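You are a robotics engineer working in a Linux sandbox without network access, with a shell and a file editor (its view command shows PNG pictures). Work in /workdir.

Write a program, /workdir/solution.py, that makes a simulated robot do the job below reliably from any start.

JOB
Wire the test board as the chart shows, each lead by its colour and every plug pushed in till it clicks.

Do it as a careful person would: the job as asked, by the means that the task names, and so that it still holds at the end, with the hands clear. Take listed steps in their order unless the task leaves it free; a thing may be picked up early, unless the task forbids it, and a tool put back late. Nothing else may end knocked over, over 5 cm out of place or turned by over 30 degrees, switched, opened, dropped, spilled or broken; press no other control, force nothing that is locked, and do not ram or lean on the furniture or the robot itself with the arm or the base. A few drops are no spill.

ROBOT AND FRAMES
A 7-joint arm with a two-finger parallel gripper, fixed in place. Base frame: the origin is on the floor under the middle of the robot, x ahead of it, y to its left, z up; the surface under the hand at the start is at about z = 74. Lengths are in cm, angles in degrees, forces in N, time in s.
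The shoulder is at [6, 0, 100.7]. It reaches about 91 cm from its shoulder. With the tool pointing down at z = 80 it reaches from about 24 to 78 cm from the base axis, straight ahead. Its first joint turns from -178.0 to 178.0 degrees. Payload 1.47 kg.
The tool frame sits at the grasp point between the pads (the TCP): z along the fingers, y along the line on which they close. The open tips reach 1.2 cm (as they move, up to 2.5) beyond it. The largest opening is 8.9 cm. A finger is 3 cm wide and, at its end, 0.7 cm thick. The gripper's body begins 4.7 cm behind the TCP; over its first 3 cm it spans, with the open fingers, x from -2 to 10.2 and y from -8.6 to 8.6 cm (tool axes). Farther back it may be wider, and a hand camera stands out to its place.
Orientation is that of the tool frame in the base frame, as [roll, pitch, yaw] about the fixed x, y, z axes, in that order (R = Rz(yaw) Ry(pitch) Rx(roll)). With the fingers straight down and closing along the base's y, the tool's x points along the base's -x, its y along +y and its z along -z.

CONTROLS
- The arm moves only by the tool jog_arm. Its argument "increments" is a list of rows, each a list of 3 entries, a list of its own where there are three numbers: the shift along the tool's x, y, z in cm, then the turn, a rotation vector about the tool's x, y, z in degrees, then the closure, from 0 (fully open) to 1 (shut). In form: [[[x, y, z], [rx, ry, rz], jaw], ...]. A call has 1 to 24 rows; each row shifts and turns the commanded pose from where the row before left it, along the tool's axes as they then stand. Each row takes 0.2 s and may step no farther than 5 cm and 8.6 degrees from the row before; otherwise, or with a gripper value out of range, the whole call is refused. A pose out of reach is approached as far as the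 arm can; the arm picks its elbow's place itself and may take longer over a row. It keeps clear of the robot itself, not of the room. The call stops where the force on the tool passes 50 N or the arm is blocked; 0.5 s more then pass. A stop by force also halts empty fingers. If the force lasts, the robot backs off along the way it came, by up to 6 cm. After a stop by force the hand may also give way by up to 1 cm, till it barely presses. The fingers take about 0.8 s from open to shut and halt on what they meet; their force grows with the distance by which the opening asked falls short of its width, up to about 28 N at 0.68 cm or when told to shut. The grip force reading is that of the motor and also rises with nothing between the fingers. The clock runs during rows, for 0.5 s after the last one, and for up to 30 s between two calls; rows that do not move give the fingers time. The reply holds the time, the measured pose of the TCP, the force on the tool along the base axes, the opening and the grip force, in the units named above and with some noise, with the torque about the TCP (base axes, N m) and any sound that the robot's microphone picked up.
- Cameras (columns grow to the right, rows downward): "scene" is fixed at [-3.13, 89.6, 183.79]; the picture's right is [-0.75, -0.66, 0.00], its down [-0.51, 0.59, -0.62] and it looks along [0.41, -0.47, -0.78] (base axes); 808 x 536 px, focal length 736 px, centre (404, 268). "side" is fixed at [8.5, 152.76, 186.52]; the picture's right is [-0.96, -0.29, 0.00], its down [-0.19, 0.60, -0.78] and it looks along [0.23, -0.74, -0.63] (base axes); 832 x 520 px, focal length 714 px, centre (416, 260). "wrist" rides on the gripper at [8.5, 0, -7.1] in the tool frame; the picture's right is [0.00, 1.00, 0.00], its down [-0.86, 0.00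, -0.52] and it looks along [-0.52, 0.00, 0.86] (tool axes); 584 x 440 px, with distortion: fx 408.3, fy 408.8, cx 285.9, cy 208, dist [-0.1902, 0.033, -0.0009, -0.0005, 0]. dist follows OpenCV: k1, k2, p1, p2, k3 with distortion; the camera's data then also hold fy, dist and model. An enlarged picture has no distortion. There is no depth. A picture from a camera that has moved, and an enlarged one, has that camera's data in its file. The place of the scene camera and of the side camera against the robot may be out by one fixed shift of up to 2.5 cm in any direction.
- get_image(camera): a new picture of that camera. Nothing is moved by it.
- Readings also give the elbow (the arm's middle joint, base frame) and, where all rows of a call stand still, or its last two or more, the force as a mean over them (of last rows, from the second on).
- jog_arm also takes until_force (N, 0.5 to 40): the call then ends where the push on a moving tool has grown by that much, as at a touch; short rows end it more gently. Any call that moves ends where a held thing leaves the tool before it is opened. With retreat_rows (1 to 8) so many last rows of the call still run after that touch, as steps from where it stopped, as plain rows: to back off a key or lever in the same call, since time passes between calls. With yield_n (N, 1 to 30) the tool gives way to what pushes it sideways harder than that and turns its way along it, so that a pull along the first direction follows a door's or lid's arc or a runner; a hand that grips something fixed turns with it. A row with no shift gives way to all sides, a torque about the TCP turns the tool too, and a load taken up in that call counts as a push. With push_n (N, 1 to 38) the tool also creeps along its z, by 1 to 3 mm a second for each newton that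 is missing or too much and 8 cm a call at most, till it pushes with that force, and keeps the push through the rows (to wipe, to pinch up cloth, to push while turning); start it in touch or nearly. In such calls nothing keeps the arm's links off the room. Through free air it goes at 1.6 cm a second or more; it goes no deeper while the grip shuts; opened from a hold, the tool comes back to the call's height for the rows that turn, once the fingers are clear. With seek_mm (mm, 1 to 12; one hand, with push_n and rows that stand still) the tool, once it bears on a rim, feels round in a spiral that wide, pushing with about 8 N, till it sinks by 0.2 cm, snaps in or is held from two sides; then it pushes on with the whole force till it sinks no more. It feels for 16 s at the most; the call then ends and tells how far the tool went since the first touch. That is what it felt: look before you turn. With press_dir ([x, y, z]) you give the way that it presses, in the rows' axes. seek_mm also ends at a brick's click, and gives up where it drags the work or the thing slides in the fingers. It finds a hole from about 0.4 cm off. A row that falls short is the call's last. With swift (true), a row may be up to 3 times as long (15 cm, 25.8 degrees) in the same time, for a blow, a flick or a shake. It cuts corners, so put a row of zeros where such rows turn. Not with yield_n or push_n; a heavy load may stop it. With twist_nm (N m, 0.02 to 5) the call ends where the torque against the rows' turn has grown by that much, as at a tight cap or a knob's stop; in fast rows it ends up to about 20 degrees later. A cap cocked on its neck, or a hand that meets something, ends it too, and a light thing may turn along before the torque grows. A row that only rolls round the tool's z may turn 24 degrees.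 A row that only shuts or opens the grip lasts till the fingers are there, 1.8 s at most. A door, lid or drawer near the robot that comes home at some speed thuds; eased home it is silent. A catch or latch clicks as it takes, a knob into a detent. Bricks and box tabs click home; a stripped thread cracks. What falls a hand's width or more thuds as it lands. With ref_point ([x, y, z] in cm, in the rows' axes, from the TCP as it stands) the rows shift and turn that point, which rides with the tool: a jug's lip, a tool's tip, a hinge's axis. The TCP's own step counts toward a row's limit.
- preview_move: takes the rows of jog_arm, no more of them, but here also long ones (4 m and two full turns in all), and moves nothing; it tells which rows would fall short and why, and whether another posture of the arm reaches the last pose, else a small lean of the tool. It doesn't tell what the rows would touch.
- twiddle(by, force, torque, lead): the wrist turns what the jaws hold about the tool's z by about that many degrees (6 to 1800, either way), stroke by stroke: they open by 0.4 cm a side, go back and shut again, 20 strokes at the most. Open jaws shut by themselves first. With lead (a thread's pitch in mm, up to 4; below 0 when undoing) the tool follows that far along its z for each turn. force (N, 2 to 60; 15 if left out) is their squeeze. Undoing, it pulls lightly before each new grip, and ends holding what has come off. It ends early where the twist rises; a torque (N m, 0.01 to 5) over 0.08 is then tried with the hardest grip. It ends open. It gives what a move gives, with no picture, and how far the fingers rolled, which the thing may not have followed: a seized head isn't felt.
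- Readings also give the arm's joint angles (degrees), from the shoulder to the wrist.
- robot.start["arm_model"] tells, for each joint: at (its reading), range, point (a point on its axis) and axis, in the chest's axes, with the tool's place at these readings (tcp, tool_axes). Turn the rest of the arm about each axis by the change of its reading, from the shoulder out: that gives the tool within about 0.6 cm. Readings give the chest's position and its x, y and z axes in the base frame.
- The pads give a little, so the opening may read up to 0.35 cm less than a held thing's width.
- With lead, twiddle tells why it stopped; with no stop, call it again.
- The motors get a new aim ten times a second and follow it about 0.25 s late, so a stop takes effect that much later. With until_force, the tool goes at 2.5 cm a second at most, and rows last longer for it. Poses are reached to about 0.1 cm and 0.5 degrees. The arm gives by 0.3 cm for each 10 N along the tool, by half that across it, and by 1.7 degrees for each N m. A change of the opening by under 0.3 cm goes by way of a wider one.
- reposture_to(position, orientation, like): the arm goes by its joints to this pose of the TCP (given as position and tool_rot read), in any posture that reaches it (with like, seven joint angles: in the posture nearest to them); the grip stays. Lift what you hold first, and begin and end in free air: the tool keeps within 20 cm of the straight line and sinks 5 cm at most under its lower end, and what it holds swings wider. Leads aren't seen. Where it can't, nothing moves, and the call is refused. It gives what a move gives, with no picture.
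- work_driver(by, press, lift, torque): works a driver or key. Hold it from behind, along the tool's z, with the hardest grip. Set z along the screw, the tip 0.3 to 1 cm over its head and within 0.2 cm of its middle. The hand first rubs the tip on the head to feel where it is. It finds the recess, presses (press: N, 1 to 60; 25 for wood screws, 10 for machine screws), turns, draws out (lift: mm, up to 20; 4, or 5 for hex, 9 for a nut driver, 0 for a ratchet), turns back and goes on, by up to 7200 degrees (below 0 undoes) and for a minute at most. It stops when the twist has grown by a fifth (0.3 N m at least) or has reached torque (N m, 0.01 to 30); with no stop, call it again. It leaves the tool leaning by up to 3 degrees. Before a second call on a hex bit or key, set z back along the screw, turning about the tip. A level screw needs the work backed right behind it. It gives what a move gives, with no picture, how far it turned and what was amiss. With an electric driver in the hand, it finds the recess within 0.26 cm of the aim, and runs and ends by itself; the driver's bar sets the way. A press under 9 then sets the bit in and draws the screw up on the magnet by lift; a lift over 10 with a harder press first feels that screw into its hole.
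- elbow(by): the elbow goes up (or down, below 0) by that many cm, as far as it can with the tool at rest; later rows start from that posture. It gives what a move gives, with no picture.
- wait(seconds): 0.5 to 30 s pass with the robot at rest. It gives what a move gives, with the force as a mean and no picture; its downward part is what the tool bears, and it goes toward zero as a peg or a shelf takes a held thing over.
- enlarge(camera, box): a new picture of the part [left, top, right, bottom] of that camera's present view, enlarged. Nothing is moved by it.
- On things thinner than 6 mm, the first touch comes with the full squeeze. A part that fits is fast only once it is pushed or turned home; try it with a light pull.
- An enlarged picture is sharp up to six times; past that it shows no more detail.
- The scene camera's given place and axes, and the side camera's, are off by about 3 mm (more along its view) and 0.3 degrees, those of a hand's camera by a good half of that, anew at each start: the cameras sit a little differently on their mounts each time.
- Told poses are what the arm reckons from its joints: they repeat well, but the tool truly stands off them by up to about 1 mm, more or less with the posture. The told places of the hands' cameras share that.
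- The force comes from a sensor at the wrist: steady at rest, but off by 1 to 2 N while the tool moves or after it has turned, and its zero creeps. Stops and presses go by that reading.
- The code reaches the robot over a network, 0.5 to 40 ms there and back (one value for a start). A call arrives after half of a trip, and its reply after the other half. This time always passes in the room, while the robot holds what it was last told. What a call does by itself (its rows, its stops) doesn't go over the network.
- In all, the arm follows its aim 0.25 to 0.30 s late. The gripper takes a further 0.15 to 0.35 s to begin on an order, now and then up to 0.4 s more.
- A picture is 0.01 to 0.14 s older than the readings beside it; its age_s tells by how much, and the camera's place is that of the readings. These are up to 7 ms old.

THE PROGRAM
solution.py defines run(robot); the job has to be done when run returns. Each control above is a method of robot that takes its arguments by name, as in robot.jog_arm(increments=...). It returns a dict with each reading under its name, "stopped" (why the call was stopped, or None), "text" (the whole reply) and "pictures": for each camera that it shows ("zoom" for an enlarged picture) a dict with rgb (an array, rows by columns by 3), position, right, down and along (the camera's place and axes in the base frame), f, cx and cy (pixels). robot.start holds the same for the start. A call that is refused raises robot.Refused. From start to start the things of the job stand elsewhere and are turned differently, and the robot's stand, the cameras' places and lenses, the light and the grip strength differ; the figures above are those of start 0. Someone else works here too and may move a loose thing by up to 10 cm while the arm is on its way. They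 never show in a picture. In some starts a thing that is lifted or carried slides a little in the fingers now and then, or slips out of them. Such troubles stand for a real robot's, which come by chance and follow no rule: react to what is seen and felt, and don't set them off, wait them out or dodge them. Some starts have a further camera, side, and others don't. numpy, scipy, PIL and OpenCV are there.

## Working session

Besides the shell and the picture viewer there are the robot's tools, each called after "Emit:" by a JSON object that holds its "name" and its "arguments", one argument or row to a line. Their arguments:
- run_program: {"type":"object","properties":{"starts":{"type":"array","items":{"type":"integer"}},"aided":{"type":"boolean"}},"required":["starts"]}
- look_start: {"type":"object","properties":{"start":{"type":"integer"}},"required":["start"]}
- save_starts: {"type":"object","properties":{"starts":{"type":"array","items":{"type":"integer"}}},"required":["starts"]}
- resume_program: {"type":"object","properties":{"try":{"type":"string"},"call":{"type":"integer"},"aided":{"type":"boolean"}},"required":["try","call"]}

Start 0 reads:
time: 0.0
position: [41.72, 20.04, 106.46]
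tool_rot: [180.0, 0.0, 179.9]
contact_force: [0.0, 0.0, 0.0]
ft_torque: [0.0, 0.0, 0.0]
opening: 8.88
grasp_force: 0.1
joint angles: [65.1, -16.1, -30.9, 115.0, -8.3, 79.0, -143.2]
elbow: [6.81, -4.6, 130.1]
chest position: [-0.0, -0.01, 100.7]
chest axes: [[1.0, -0.0004, 0.0], [0.0004, 1.0, 0.0], [0.0, 0.0, 1.0]]
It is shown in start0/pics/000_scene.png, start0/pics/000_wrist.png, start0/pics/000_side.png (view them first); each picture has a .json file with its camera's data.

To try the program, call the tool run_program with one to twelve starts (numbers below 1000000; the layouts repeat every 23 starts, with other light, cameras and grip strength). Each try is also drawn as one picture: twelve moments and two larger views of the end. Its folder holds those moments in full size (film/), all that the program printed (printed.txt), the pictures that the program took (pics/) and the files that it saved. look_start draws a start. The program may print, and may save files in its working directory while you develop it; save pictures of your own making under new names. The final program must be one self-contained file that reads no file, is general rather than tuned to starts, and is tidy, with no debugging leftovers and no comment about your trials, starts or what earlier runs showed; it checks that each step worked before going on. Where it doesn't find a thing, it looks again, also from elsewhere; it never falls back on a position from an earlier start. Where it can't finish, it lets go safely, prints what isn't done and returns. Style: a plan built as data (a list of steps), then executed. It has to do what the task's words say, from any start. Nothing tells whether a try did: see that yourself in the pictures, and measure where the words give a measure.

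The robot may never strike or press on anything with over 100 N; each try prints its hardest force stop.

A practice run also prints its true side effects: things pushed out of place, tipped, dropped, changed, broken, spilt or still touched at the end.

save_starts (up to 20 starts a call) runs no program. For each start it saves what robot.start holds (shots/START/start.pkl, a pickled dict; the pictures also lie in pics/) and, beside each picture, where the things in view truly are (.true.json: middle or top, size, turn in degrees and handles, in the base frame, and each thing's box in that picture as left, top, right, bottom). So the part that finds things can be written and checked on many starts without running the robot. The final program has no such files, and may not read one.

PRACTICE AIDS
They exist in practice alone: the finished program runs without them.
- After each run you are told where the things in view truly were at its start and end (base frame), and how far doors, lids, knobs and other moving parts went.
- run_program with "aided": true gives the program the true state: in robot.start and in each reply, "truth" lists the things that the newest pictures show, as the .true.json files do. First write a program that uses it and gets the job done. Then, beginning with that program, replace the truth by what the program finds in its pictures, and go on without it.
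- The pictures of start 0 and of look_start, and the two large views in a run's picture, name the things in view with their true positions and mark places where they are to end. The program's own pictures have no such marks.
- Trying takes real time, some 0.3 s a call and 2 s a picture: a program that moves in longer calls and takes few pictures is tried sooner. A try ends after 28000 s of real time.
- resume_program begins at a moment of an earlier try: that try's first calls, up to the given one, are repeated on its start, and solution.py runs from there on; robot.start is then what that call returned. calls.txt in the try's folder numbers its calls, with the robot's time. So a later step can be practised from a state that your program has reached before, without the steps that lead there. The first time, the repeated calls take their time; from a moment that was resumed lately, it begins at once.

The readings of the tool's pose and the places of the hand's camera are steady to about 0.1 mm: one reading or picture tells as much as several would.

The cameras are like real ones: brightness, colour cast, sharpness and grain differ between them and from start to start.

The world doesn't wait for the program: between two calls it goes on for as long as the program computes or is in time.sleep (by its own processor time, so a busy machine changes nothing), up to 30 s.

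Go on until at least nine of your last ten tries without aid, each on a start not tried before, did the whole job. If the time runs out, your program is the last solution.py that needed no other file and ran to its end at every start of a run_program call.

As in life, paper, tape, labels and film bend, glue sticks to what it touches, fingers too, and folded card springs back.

```bash
cd /workdir; ls -laR . | head -50; cat start0/pics/*.json; nproc; python3 -V
```

```text
.:
total 16
drwxr-xr-x  4 agent agent 4096 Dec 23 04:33 .
drwxr-xr-x 22 root  root  4096 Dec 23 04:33 ..
drwxr-xr-x  2 agent agent 4096 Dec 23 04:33 pics
drwxr-xr-x  3 agent agent 4096 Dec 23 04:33 start0

./pics:
total 8
drwxr-xr-x 2 agent agent 4096 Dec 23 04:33 .
drwxr-xr-x 4 agent agent 4096 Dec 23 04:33 ..

./start0:
total 12
drwxr-xr-x 3 agent agent 4096 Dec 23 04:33 .
drwxr-xr-x 4 agent agent 4096 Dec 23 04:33 ..
drwxr-xr-x 2 agent agent 4096 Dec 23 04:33 pics

./start0/pics:
total 1740
drwxr-xr-x 2 agent agent   4096 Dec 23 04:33 .
drwxr-xr-x 3 agent agent   4096 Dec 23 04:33 ..
-rw-r--r-- 1 agent agent    193 Jan  1  1970 000_scene.json
-rw-r--r-- 1 agent agent 721103 Jan  1  1970 000_scene.png
-rw-r--r-- 1 agent agent    196 Jan  1  1970 000_side.json
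-rw-r--r-- 1 agent agent 717993 Jan  1  1970 000_side.png
-rw-r--r-- 1 agent agent    272 Jan  1  1970 000_wrist.json
-rw-r--r-- 1 agent agent 313031 Jan  1  1970 000_wrist.png
{"position": [-3.13, 89.6, 183.79], "right": [-0.7531, -0.6579, 0.0], "down": [-0.5145, 0.5889, -0.6233], "along": [0.41, -0.4694, -0.782], "f": 736.3, "cx": 404.0, "cy": 268.0, "age_s": 0.033}{"position": [8.5, 152.76, 186.52], "right": [-0.9559, -0.2937, 0.0], "down": [-0.1855, 0.6038, -0.7753], "along": [0.2277, -0.7411, -0.6316], "f": 714.3, "cx": 416.0, "cy": 260.0, "age_s": 0.048}{"position": [33.22, 19.96, 113.53], "right": [0.0006, 1.0, -0.0002], "down": [0.856, -0.0003, 0.5169], "along": [0.5169, -0.0005, -0.856], "f": 408.3, "cx": 285.9, "cy": 208.0, "fy": 408.8, "dist": [-0.1902, 0.033, -0.0009, -0.0005, 0], "model": "radial", "age_s": 0.039}2
Python 3.13.15
```

View /workdir/start0/pics/000_scene.png

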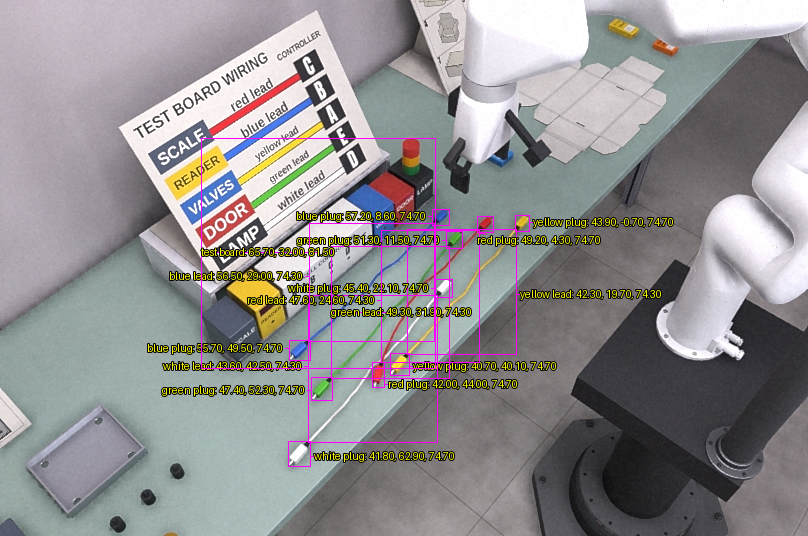

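View /workdir/start0/pics/000_wrist.png

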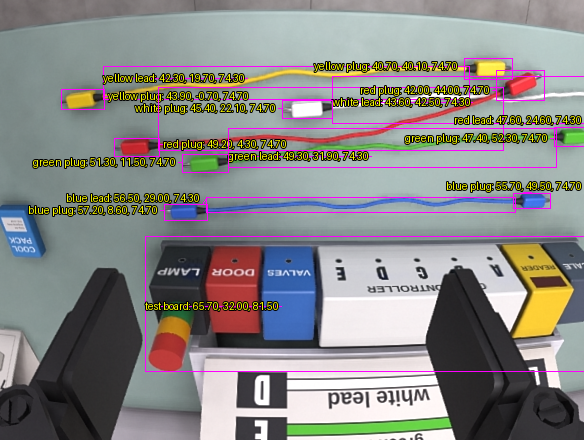

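View /workdir/start0/pics/000_side.png

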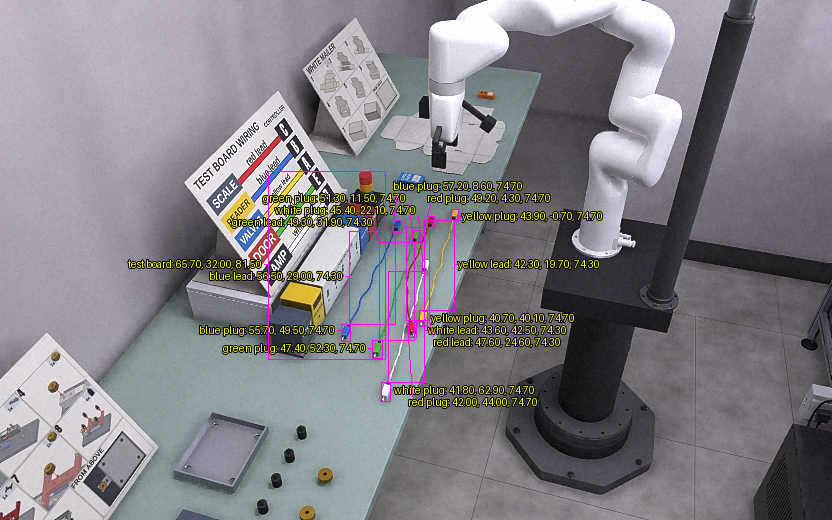

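Emit:
{"name": "save_starts", "arguments": {
  "starts": [0,1,2,3,4,5,6,7,8,9,10,11,12,13,14,15,16,17,18,19]
}}

```text
shots/0: start.pkl, pics/000_scene.true.json, pics/000_wrist.true.json, pics/000_side.true.json
shots/1: start.pkl, pics/000_scene.true.json, pics/000_wrist.true.json, pics/000_side.true.json
shots/2: start.pkl, pics/000_scene.true.json, pics/000_wrist.true.json, pics/000_side.true.json
shots/3: start.pkl, pics/000_scene.true.json, pics/000_wrist.true.json, pics/000_side.true.json
shots/4: start.pkl, pics/000_scene.true.json, pics/000_wrist.true.json, pics/000_side.true.json
shots/5: start.pkl, pics/000_scene.true.json, pics/000_wrist.true.json, pics/000_side.true.json
shots/6: start.pkl, pics/000_scene.true.json, pics/000_wrist.true.json, pics/000_side.true.json
shots/7: start.pkl, pics/000_scene.true.json, pics/000_wrist.true.json, pics/000_side.true.json
shots/8: start.pkl, pics/000_scene.true.json, pics/000_wrist.true.json, pics/000_side.true.json
shots/9: start.pkl, pics/000_scene.true.json, pics/000_wrist.true.json, pics/000_side.true.json
shots/10: start.pkl, pics/000_scene.true.json, pics/000_wrist.true.json, pics/000_side.true.json
shots/11: start.pkl, pics/000_scene.true.json, pics/000_wrist.true.json, pics/000_side.true.json
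shots/12: start.pkl, pics/000_scene.true.json, pics/000_wrist.true.json, pics/000_side.true.json
shots/13: start.pkl, pics/000_scene.true.json, pics/000_wrist.true.json, pics/000_side.true.json
shots/14: start.pkl, pics/000_scene.true.json, pics/000_wrist.true.json, pics/000_side.true.json
shots/15: start.pkl, pics/000_scene.true.json, pics/000_wrist.true.json, pics/000_side.true.json
shots/16: start.pkl, pics/000_scene.true.json, pics/000_wrist.true.json, pics/000_side.true.json
shots/17: start.pkl, pics/000_scene.true.json, pics/000_wrist.true.json, pics/000_side.true.json
shots/18: start.pkl, pics/000_scene.true.json, pics/000_wrist.true.json, pics/000_side.true.json
shots/19: start.pkl, pics/000_scene.true.json, pics/000_wrist.true.json, pics/000_side.true.json
```

Emit:
{"name": "save_starts", "arguments": {
  "starts": [20,21,22,23,24,25,26,27,28,29,30,31,32,33,34,35,36,37,38,39]
}}

```text
shots/20: start.pkl, pics/000_scene.true.json, pics/000_wrist.true.json, pics/000_side.true.json
shots/21: start.pkl, pics/000_scene.true.json, pics/000_wrist.true.json, pics/000_side.true.json
shots/22: start.pkl, pics/000_scene.true.json, pics/000_wrist.true.json, pics/000_side.true.json
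shots/23: start.pkl, pics/000_scene.true.json, pics/000_wrist.true.json, pics/000_side.true.json
shots/24: start.pkl, pics/000_scene.true.json, pics/000_wrist.true.json, pics/000_side.true.json
shots/25: start.pkl, pics/000_scene.true.json, pics/000_wrist.true.json, pics/000_side.true.json
shots/26: start.pkl, pics/000_scene.true.json, pics/000_wrist.true.json, pics/000_side.true.json
shots/27: start.pkl, pics/000_scene.true.json, pics/000_wrist.true.json, pics/000_side.true.json
shots/28: start.pkl, pics/000_scene.true.json, pics/000_wrist.true.json, pics/000_side.true.json
shots/29: start.pkl, pics/000_scene.true.json, pics/000_wrist.true.json, pics/000_side.true.json
shots/30: start.pkl, pics/000_scene.true.json, pics/000_wrist.true.json, pics/000_side.true.json
shots/31: start.pkl, pics/000_scene.true.json, pics/000_wrist.true.json, pics/000_side.true.json
shots/32: start.pkl, pics/000_scene.true.json, pics/000_wrist.true.json, pics/000_side.true.json
shots/33: start.pkl, pics/000_scene.true.json, pics/000_wrist.true.json, pics/000_side.true.json
shots/34: start.pkl, pics/000_scene.true.json, pics/000_wrist.true.json, pics/000_side.true.json
shots/35: start.pkl, pics/000_scene.true.json, pics/000_wrist.true.json, pics/000_side.true.json
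shots/36: start.pkl, pics/000_scene.true.json, pics/000_wrist.true.json, pics/000_side.true.json
shots/37: start.pkl, pics/000_scene.true.json, pics/000_wrist.true.json, pics/000_side.true.json
shots/38: start.pkl, pics/000_scene.true.json, pics/000_wrist.true.json, pics/000_side.true.json
shots/39: start.pkl, pics/000_scene.true.json, pics/000_wrist.true.json, pics/000_side.true.json
```

```bash
cd /workdir; ls -R shots/0; cat shots/0/pics/000_scene.true.json; echo; python3 -c "
import pickle
d=pickle.load(open('shots/0/start.pkl','rb'))
for k,v in d.items():
    if k=='pictures':
        for c,p in v.items(): print(c,{a:(b.shape if a=='rgb' else b) for a,b in p.items()})
    else: print(k,':',v)
"; pip list 2>/dev/null; free -g
```

```text
shots/0:
pics
start.pkl

shots/0/pics:
000_scene.json
000_scene.png
000_scene.true.json
000_side.json
000_side.png
000_side.true.json
000_wrist.json
000_wrist.png
000_wrist.true.json
{"time_s": 0.0, "things": [{"name": "yellow lead", "centre": [42.3, 19.7, 74.3], "corners": [[43.7, 1.5, 74.7], [43.7, 1.5, 74.7], [40.9, 37.8, 74.7], [40.9, 37.8, 74.7]], "top_z": 74.7, "box": [407, 229, 516, 354]}, {"name": "yellow plug", "centre": [40.7, 40.1, 74.7], "size": [1.4, 1.4, 5.0], "yaw": -91.0, "tilt": 90, "foot_top_z": [74.0, 75.4], "box": [390, 353, 409, 375]}, {"name": "yellow plug", "centre": [43.9, -0.7, 74.7], "size": [1.4, 1.4, 5.0], "yaw": -74.0, "tilt": 90, "foot_top_z": [74.0, 75.4], "box": [515, 215, 529, 231]}, {"name": "white lead", "centre": [43.6, 42.5, 74.3], "corners": [[45.2, 24.4, 74.7], [45.2, 24.4, 74.7], [42.0, 60.7, 74.7], [42.0, 60.7, 74.7]], "top_z": 74.7, "box": [308, 295, 437, 442]}, {"name": "white plug", "centre": [41.8, 62.9, 74.7], "size": [1.4, 1.4, 5.0], "yaw": -79.0, "tilt": 90, "foot_top_z": [74.0, 75.4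], "box": [288, 441, 310, 466]}, {"name": "white plug", "centre": [45.4, 22.1, 74.7], "size": [1.4, 1.4, 5.0], "yaw": -94.0, "tilt": 90, "foot_top_z": [74.0, 75.4], "box": [435, 279, 452, 297]}, {"name": "red lead", "centre": [47.6, 24.6, 74.3], "corners": [[49.1, 6.5, 74.7], [49.1, 6.5, 74.7], [43.1, 42.0, 74.7], [43.1, 42.0, 74.7]], "top_z": 74.7, "box": [381, 230, 479, 362]}, {"name": "red plug", "centre": [42.0, 44.0, 74.7], "size": [1.4, 1.4, 5.0], "yaw": -81.0, "tilt": 90, "foot_top_z": [74.0, 75.4], "box": [372, 362, 384, 387]}, {"name": "red plug", "centre": [49.2, 4.3, 74.7], "size": [1.4, 1.4, 5.0], "yaw": -117.0, "tilt": 90, "foot_top_z": [74.0, 75.4], "box": [477, 216, 493, 232]}, {"name": "green lead", "centre": [49.3, 31.9, 74.3], "corners": [[51.0, 13.8, 74.7], [51.0, 13.8, 74.7], [47.6, 50.0, 74.7], [47.6, 50.0, 74.7]], "top_z": 74.7, "box": [331, 246, 449, 378]}, {"name": "green plug", "centre": [47.4, 52.3, 74.7], "size": [1.4, 1.4, 5.0], "yaw": -33.0, "tilt": 90, "foot_top_z": [74.0, 75.4], "box": [311, 377, 332, 400]}, {"name": "green plug", "centre": [51.3, 11.5, 74.7], "size": [1.4, 1.4, 5.0], "yaw": -112.0, "tilt": 90, "foot_top_z": [74.0, 75.4], "box": [446, 231, 462, 248]}, {"name": "blue lead", "centre": [56.5, 29.0, 74.3], "corners": [[57.1, 10.8, 74.7], [57.1, 10.8, 74.7], [55.8, 47.2, 74.7], [55.8, 47.2, 74.7]], "top_z": 74.7, "box": [309, 223, 434, 341]}, {"name": "blue plug", "centre": [55.7, 49.5, 74.7], "size": [1.4, 1.4, 5.0], "yaw": -104.0, "tilt": 90, "foot_top_z": [74.0, 75.4], "box": [289, 340, 310, 360]}, {"name": "blue plug", "centre": [57.2, 8.6, 74.7], "size": [1.4, 1.4, 5.0], "yaw": -79.0, "tilt": 90, "foot_top_z": [74.0, 75.4], "box": [432, 209, 449, 225]}, {"name": "test board", "centre": [65.7, 32.0, 81.5], "size": [54.0, 7.9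, 15.0], "yaw": -90.0, "tilt": 0, "foot_top_z": [74.0, 89.0], "box": [201, 138, 435, 368]}]}
stopped : None
text : time: 0.0
position: [41.72, 20.04, 106.46]
tool_rot: [180.0, 0.0, 179.9]
contact_force: [0.0, 0.0, 0.0]
ft_torque: [0.0, 0.0, 0.0]
opening: 8.88
grasp_force: 0.1
joint angles: [65.1, -16.1, -30.9, 115.0, -8.3, 79.0, -143.2]
elbow: [6.81, -4.6, 130.1]
chest position: [-0.0, -0.01, 100.7]
chest axes: [[1.0, -0.0004, 0.0], [0.0004, 1.0, 0.0], [0.0, 0.0, 1.0]]
time : 0.0
position : [41.72, 20.04, 106.46]
tool_rot : [180.0, 0.0, 179.9]
contact_force : [0.0, 0.0, 0.0]
ft_torque : [0.0, 0.0, 0.0]
opening : 8.88
grasp_force : 0.1
joint angles : [65.1, -16.1, -30.9, 115.0, -8.3, 79.0, -143.2]
elbow : [6.81, -4.6, 130.1]
chest position : [-0.0, -0.01, 100.7]
chest axes : [[1.0, -0.0004, 0.0], [0.0004, 1.0, 0.0], [0.0, 0.0, 1.0]]
scene {'position': array([ -3.13,  89.6 , 183.79]), 'right': array([-0.7531, -0.6579,  0.    ]), 'down': array([-0.5145,  0.5889, -0.6233]), 'along': array([ 0.41  , -0.4694, -0.782 ]), 'f': 736.3, 'cx': 404.0, 'cy': 268.0, 'age_s': 0.033, 'rgb': (536, 808, 3)}
wrist {'position': array([ 33.22,  19.96, 113.53]), 'right': array([ 6.e-04,  1.e+00, -2.e-04]), 'down': array([ 8.560e-01, -3.000e-04,  5.169e-01]), 'along': array([ 5.169e-01, -5.000e-04, -8.560e-01]), 'f': 408.3, 'cx': 285.9, 'cy': 208.0, 'fy': 408.8, 'dist': array([-0.1902,  0.033 , -0.0009, -0.0005,  0.    ]), 'model': 'radial', 'age_s': 0.039, 'rgb': (440, 584, 3)}
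side {'position': array([  8.5 , 152.76, 186.52]), 'right': array([-0.9559, -0.2937,  0.    ]), 'down': array([-0.1855,  0.6038, -0.7753]), 'along': array([ 0.2277, -0.7411, -0.6316]), 'f': 714.3, 'cx': 416.0, 'cy': 260.0, 'age_s': 0.048, 'rgb': (520, 832, 3)}
arm_model : {'at': [65.07, -16.12, -30.91, 114.98, -8.34, 79.04, -143.18], 'range': [[-175.0, 175.0], [-116.0, 118.0], [-175.0, 175.0], [-3.0, 181.0], [-175.0, 175.0], [-95.0, 178.0], [-175.0, 175.0]], 'point': [[6.0, 0.0, 0.0], [6.0, 0.0, 0.0], [2.57, -7.38, 28.15], [6.84, -4.59, 29.4], [35.62, 15.5, 30.43], [35.62, 15.5, 30.43], [41.71, 20.05, 20.73]], 'axis': [[0.0, 0.0, 1.0], [-0.9068, 0.4215, 0.0], [-0.1171, -0.2518, 0.9607], [-0.57, 0.8092, 0.1426], [0.7866, 0.5876, -0.1897], [-0.5984, 0.8012, 0.0002], [0.0003, 0.0004, -1.0]], 'slides': [False, False, False, False, False, False, False], 'tcp': [41.72, 20.06, 5.75], 'tool_axes': [[-1.0, 0.0011, -0.0003], [0.0011, 1.0, 0.0004], [0.0003, 0.0004, -1.0]]}
               total        used        free      shared  buff/cache   available
Mem:               3           0           3           0           0           3
Swap:              0           0           0
```

```bash
cd /workdir; mkdir -p v; cat > mont.py <<'E'
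import sys,cv2,numpy as np
def mont(files,out,cols,scale=1.0):
    ims=[cv2.imread(f) if isinstance(f,str) else f for f in files]
    ims=[cv2.resize(i,None,fx=scale,fy=scale,interpolation=cv2.INTER_AREA if scale<1 else cv2.INTER_CUBIC) for i in ims]
    h=max(i.shape[0] for i in ims);w=max(i.shape[1] for i in ims)
    rows=(len(ims)+cols-1)//cols
    M=np.zeros((rows*h,cols*w,3),np.uint8)
    for k,i in enumerate(ims):
        M[k//cols*h:k//cols*h+i.shape[0],k%cols*w:k%cols*w+i.shape[1]]=i
    cv2.imwrite(out,M)
if __name__=='__main__':
    mont(sys.argv[4:],sys.argv[1],int(sys.argv[2]),float(sys.argv[3]))
E
python3 mont.py v/a.png 2 1 shots/{1,2,3,4}/pics/000_scene.png; python3 mont.py v/b.png 3 1 shots/{0,1,2,3,4,5}/pics/000_wrist.png
python3 - <<'E'
import json,pickle,numpy as np
for s in range(40):
    d=pickle.load(open(f'shots/{s}/start.pkl','rb'))
    T={}
    import glob
    for f in glob.glob(f'shots/{s}/pics/*.true.json'):
        for t in json.load(open(f))['things']:
            T[(t['name'],tuple(t['centre']))]=t
    b=[t for t in T.values() if t['name']=='test board']
    pl=np.array([t['centre'] for t in T.values() if 'plug' in t['name']])
    print(s,d['position'],d['tool_rot'],d['chest position'][2],[(x['centre'],x['size'],x['yaw']) for x in b],len(pl),pl.min(0),pl.max(0),list(d['pictures']),set(t['name'].split()[0] for t in T.values())-{'red','blue','green','yellow','white','test'})
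E
```

```text
0 [41.72, 20.04, 106.46] [180.0, 0.0, 179.9] 100.7 [([65.7, 32.0, 81.5], [54.0, 7.9, 15.0], -90.0)] 10 [40.7 -0.7 74.7] [57.2 62.9 74.7] ['scene', 'wrist', 'side'] set()
1 [23.69, 29.24, 108.41] [-180.0, 0.0, 180.0] 100.7 [] 10 [-20.3  44.3  74.7] [38.7 62.  74.9] ['scene', 'wrist', 'side'] set()
2 [40.02, 23.97, 105.52] [180.0, 0.0, 180.0] 100.7 [([58.4, 23.3, 81.5], [54.0, 7.9, 15.0], -90.0)] 10 [37.2 -8.4 74.7] [54.  51.8 74.8] ['scene', 'wrist', 'side'] set()
3 [39.58, 23.97, 108.44] [180.0, 0.0, 180.0] 100.7 [([65.4, 25.8, 81.5], [54.0, 7.9, 15.0], -90.0)] 10 [38.7 -4.1 74.7] [57.6 53.1 74.8] ['scene', 'wrist', 'side'] set()
4 [43.51, 3.92, 107.7] [180.0, 0.0, 179.9] 100.71 [([69.6, 26.2, 81.5], [54.0, 7.9, 15.0], -89.0)] 10 [43.8 -1.  74.7] [62.8 59.9 74.7] ['scene', 'wrist', 'side'] set()
5 [38.98, 3.73, 104.79] [180.0, 0.0, -180.0] 100.7 [([64.2, 16.3, 81.5], [54.0, 7.9, 15.0], -90.0)] 10 [39.1 -7.  74.7] [56.8 48.4 74.7] ['scene', 'wrist', 'side'] set()
6 [42.94, -12.3, 104.16] [180.0, 0.0, 180.0] 100.7 [] 10 [ 38.5 -10.7  74.7] [58.3 46.4 74.7] ['scene', 'wrist', 'side'] {'cool'}
7 [45.49, -8.39, 104.76] [180.0, 0.1, 179.9] 100.7 [([69.1, 14.8, 81.5], [54.0, 7.9, 15.0], -90.0)] 10 [ 45.9 -18.2  74.7] [60.6 39.4 74.7] ['scene', 'wrist', 'side'] set()
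8 [16.96, 45.62, 111.9] [180.0, 0.0, 179.9] 100.71 [] 10 [42.6 -5.3 74.7] [56.8 60.1 74.7] ['scene', 'wrist', 'side'] set()
9 [43.72, -15.13, 103.53] [180.0, 0.0, 180.0] 100.69 [] 10 [ 35.6 -15.7  74.7] [54.9 39.9 75. ] ['scene', 'wrist', 'side'] {'cool'}
10 [43.39, -27.46, 106.07] [-180.0, 0.0, -180.0] 100.69 [] 10 [ 51.2 -17.8  74.7] [66.9 46.1 74.7] ['scene', 'wrist', 'side'] set()
11 [40.08, 17.26, 102.5] [180.0, 0.0, -180.0] 100.71 [([64.3, 19.6, 81.5], [54.0, 7.9, 15.0], -89.0)] 10 [ 40.8 -13.3  74.7] [55.4 51.9 74.7] ['scene', 'wrist', 'side'] set()
12 [39.81, -1.47, 109.93] [-179.9, 0.0, 180.0] 100.72 [] 10 [38.9  4.5 74.7] [56.3 57.1 74.7] ['scene', 'wrist', 'side'] {'cool'}
13 [45.67, -1.8, 104.25] [180.0, 0.0, 179.9] 100.71 [] 10 [44.9 -8.2 74.7] [62.7 48.1 74.9] ['scene', 'wrist', 'side'] {'cool'}
14 [43.34, 31.17, 102.28] [-180.0, 0.0, -180.0] 100.7 [([64.2, 18.0, 81.5], [54.0, 7.9, 15.0], -90.0)] 10 [ 41.  -14.2  74.7] [59.4 43.5 74.8] ['scene', 'wrist', 'side'] set()
15 [44.98, -10.93, 102.59] [180.0, 0.1, 180.0] 100.7 [([70.7, -5.6, 81.5], [54.0, 7.9, 15.0], -137.0)] 10 [ 38.5 -15.2  74.7] [77.8 27.4 75.3] ['scene', 'wrist', 'side'] set()
16 [29.67, -36.07, 107.0] [-179.9, 0.0, -180.0] 100.7 [] 10 [ 29.6 -53.4  74.7] [73.9 -4.1 74.7] ['scene', 'wrist', 'side'] {'cool'}
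17 [37.65, 15.74, 107.45] [180.0, 0.0, 179.9] 100.7 [([69.5, 17.2, 81.5], [54.0, 7.9, 15.0], -91.0)] 10 [ 44.6 -14.1  74.7] [61.2 48.8 74.7] ['scene', 'wrist', 'side'] set()
18 [28.16, 40.03, 108.63] [-180.0, 0.0, 180.0] 100.68 [] 10 [39.3 -9.2 74.7] [57.8 49.3 74.7] ['scene', 'wrist', 'side'] set()
19 [49.34, 4.64, 102.19] [-179.9, 0.0, 179.9] 100.69 [] 10 [ 23.4 -44.1  74.7] [70.1 -0.5 74.7] ['scene', 'wrist', 'side'] {'pan'}
20 [21.62, 47.92, 104.94] [180.0, 0.0, 180.0] 100.7 [([23.1, 63.5, 81.5], [54.0, 7.9, 15.0], 1.0)] 10 [-3.6 40.3 74.7] [51.  57.8 74.7] ['scene', 'wrist', 'side'] set()
21 [31.38, -38.26, 111.9] [-180.0, 0.0, -180.0] 100.68 [] 10 [ 20.6 -41.3  74.7] [68.3  1.4 74.7] ['scene', 'wrist', 'side'] {'wiring'}
22 [44.49, -12.71, 107.87] [180.0, 0.0, 179.9] 100.69 [] 10 [ 40.8 -19.1  74.7] [57.3 42.1 74.7] ['scene', 'wrist', 'side'] {'cool'}
23 [40.18, -7.42, 109.3] [-179.9, 0.0, -180.0] 100.7 [] 10 [40.7 -0.7 74.7] [57.2 62.9 74.7] ['scene', 'wrist', 'side'] {'cool'}
24 [-12.28, 42.95, 111.84] [-180.0, -0.1, 180.0] 100.7 [] 10 [-20.3  44.3  74.7] [38.7 62.  74.9] ['scene', 'wrist', 'side'] set()
25 [44.13, -13.85, 109.19] [180.0, 0.0, 179.9] 100.71 [] 10 [37.2 -8.4 74.7] [54.  51.8 74.8] ['scene', 'wrist', 'side'] {'cool'}
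26 [23.64, 33.64, 105.77] [180.0, -0.2, -180.0] 100.71 [] 10 [38.7 -4.1 74.7] [57.6 53.1 74.8] ['scene', 'wrist', 'side'] set()
27 [44.03, 30.23, 104.73] [-180.0, 0.0, -180.0] 100.69 [([69.6, 26.2, 81.5], [54.0, 7.9, 15.0], -89.0)] 10 [43.7 -1.  74.7] [62.7 59.9 74.7] ['scene', 'wrist', 'side'] set()
28 [36.03, -4.03, 109.06] [-180.0, 0.0, -180.0] 100.7 [] 10 [39.1 -7.  74.7] [56.8 48.4 74.7] ['scene', 'wrist', 'side'] set()
29 [41.95, 26.84, 107.45] [180.0, 0.0, 180.0] 100.7 [([65.1, 17.6, 81.5], [54.0, 7.9, 15.0], -89.0)] 10 [ 38.5 -10.7  74.7] [58.3 46.4 74.7] ['scene', 'wrist', 'side'] set()
30 [52.68, -6.02, 102.66] [-180.0, 0.0, 179.9] 100.69 [([69.1, 14.8, 81.5], [54.0, 7.9, 15.0], -90.0)] 10 [ 45.9 -18.2  74.7] [60.6 39.4 74.7] ['scene', 'wrist', 'side'] set()
31 [28.55, 38.42, 103.78] [-180.0, 0.0, 179.9] 100.71 [([64.1, 28.6, 81.5], [54.0, 7.9, 15.0], -92.0)] 10 [42.6 -5.3 74.7] [56.8 60.1 74.7] ['scene', 'wrist', 'side'] set()
32 [42.99, -17.13, 106.09] [180.0, 0.0, -180.0] 100.68 [] 10 [ 35.6 -15.7  74.7] [54.9 39.9 75. ] ['scene', 'wrist', 'side'] {'cool'}
33 [27.62, 31.19, 102.4] [-180.0, 0.0, 179.9] 100.71 [] 10 [ 51.2 -17.8  74.7] [66.9 46.1 74.7] ['scene', 'wrist', 'side'] set()
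34 [44.08, -13.79, 110.73] [179.9, -0.1, 179.9] 100.7 [] 10 [ 40.8 -13.3  74.7] [55.4 51.9 74.7] ['scene', 'wrist', 'side'] {'cool'}
35 [12.48, 44.0, 109.2] [180.0, 0.0, 179.9] 100.69 [] 10 [38.9  4.5 74.7] [56.3 57.1 74.7] ['scene', 'wrist', 'side'] set()
36 [45.53, -5.93, 102.84] [-179.8, 0.0, 180.0] 100.69 [] 10 [44.9 -8.2 74.7] [62.7 48.1 74.9] ['scene', 'wrist', 'side'] {'cool'}
37 [43.37, -14.89, 105.41] [-179.9, 0.0, 179.9] 100.7 [] 10 [ 41.  -14.2  74.7] [59.4 43.5 74.8] ['scene', 'wrist', 'side'] {'cool'}
38 [39.76, -17.32, 112.48] [-179.8, 0.0, -179.9] 100.71 [] 10 [ 38.5 -15.2  74.7] [77.8 27.4 75.3] ['scene', 'wrist', 'side'] {'cool'}
39 [45.31, -10.91, 112.22] [-180.0, 0.1, 179.9] 100.71 [([64.2, -33.5, 81.5], [54.0, 7.9, 15.0], -135.0)] 10 [ 29.6 -53.4  74.7] [73.9 -4.1 74.7] ['scene', 'wrist', 'side'] set()
```

View /workdir/v/a.png

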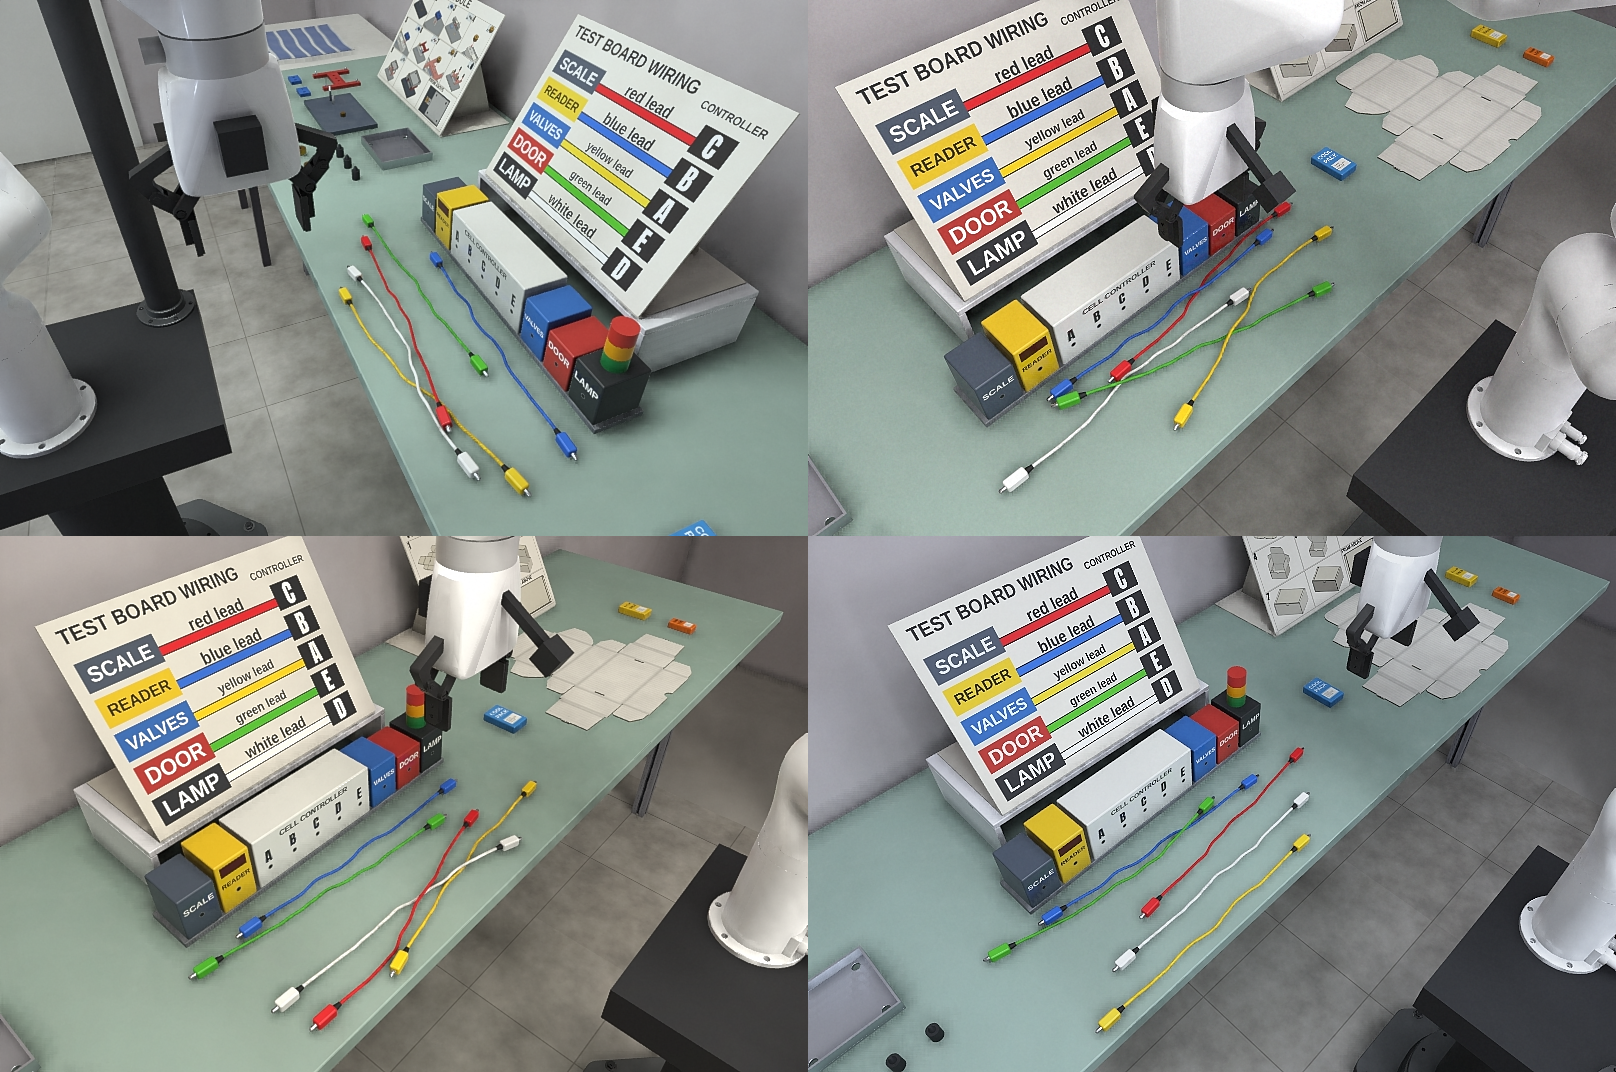

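View /workdir/v/b.png

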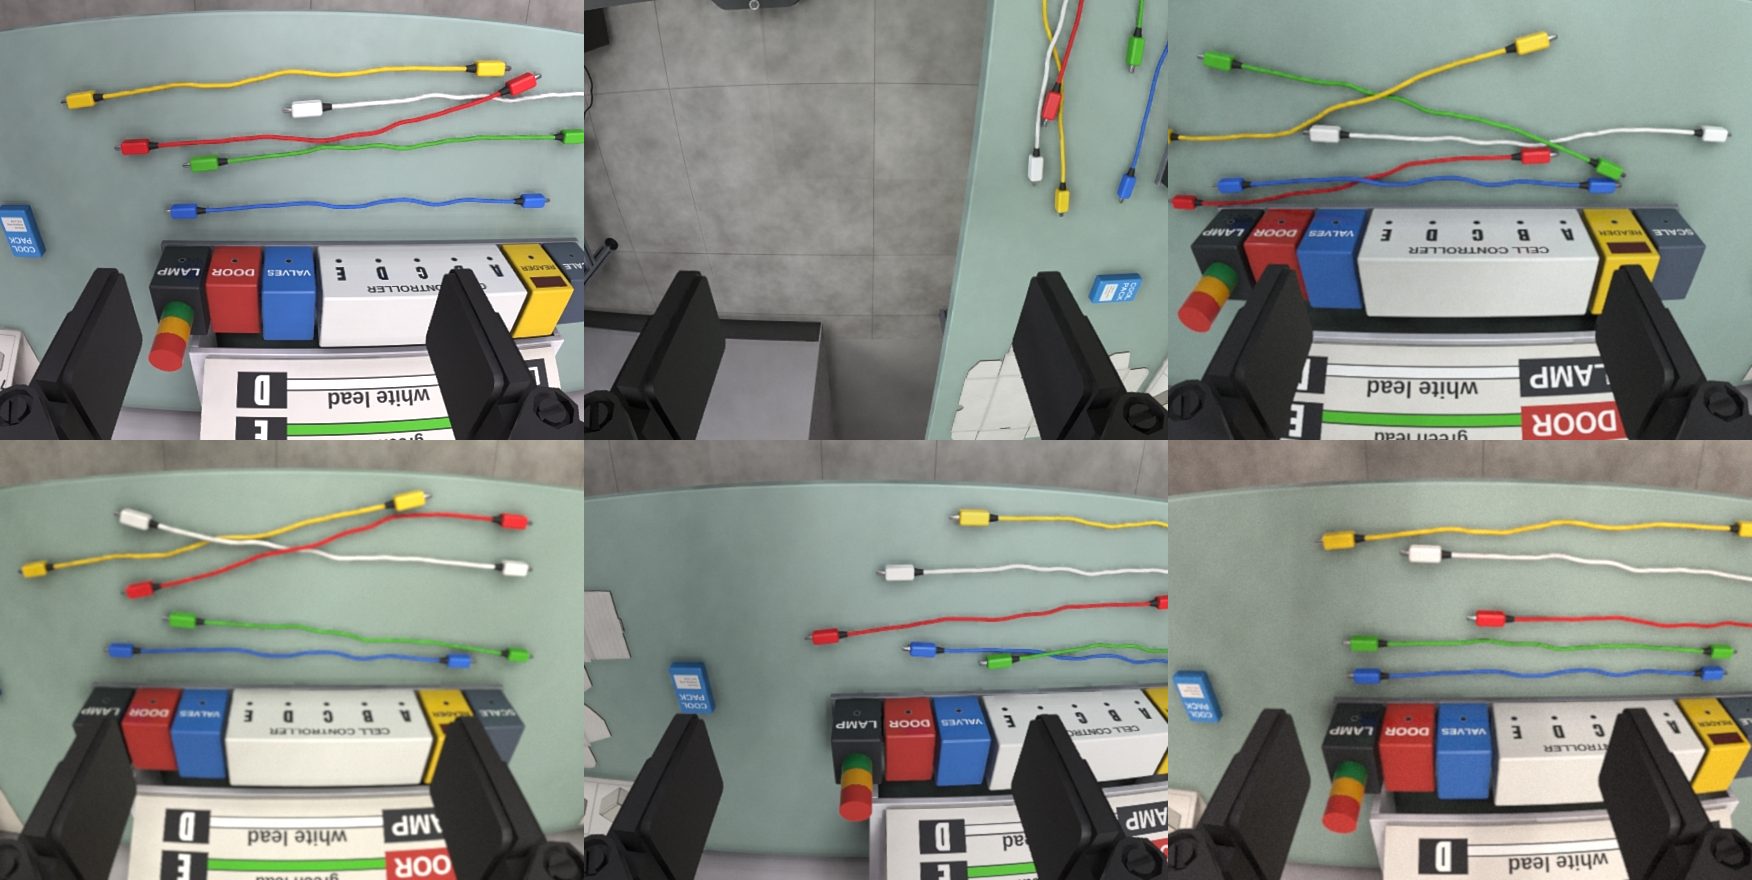

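```bash
cd /workdir; python3 mont.py v/a.png 3 0.8 shots/{5,6,7,8,9,10,11,12,13}/pics/000_scene.png; python3 mont.py v/b.png 3 0.8 shots/{14,15,16,17,18,19,20,21,22}/pics/000_scene.png
```

```text
(no output)
```

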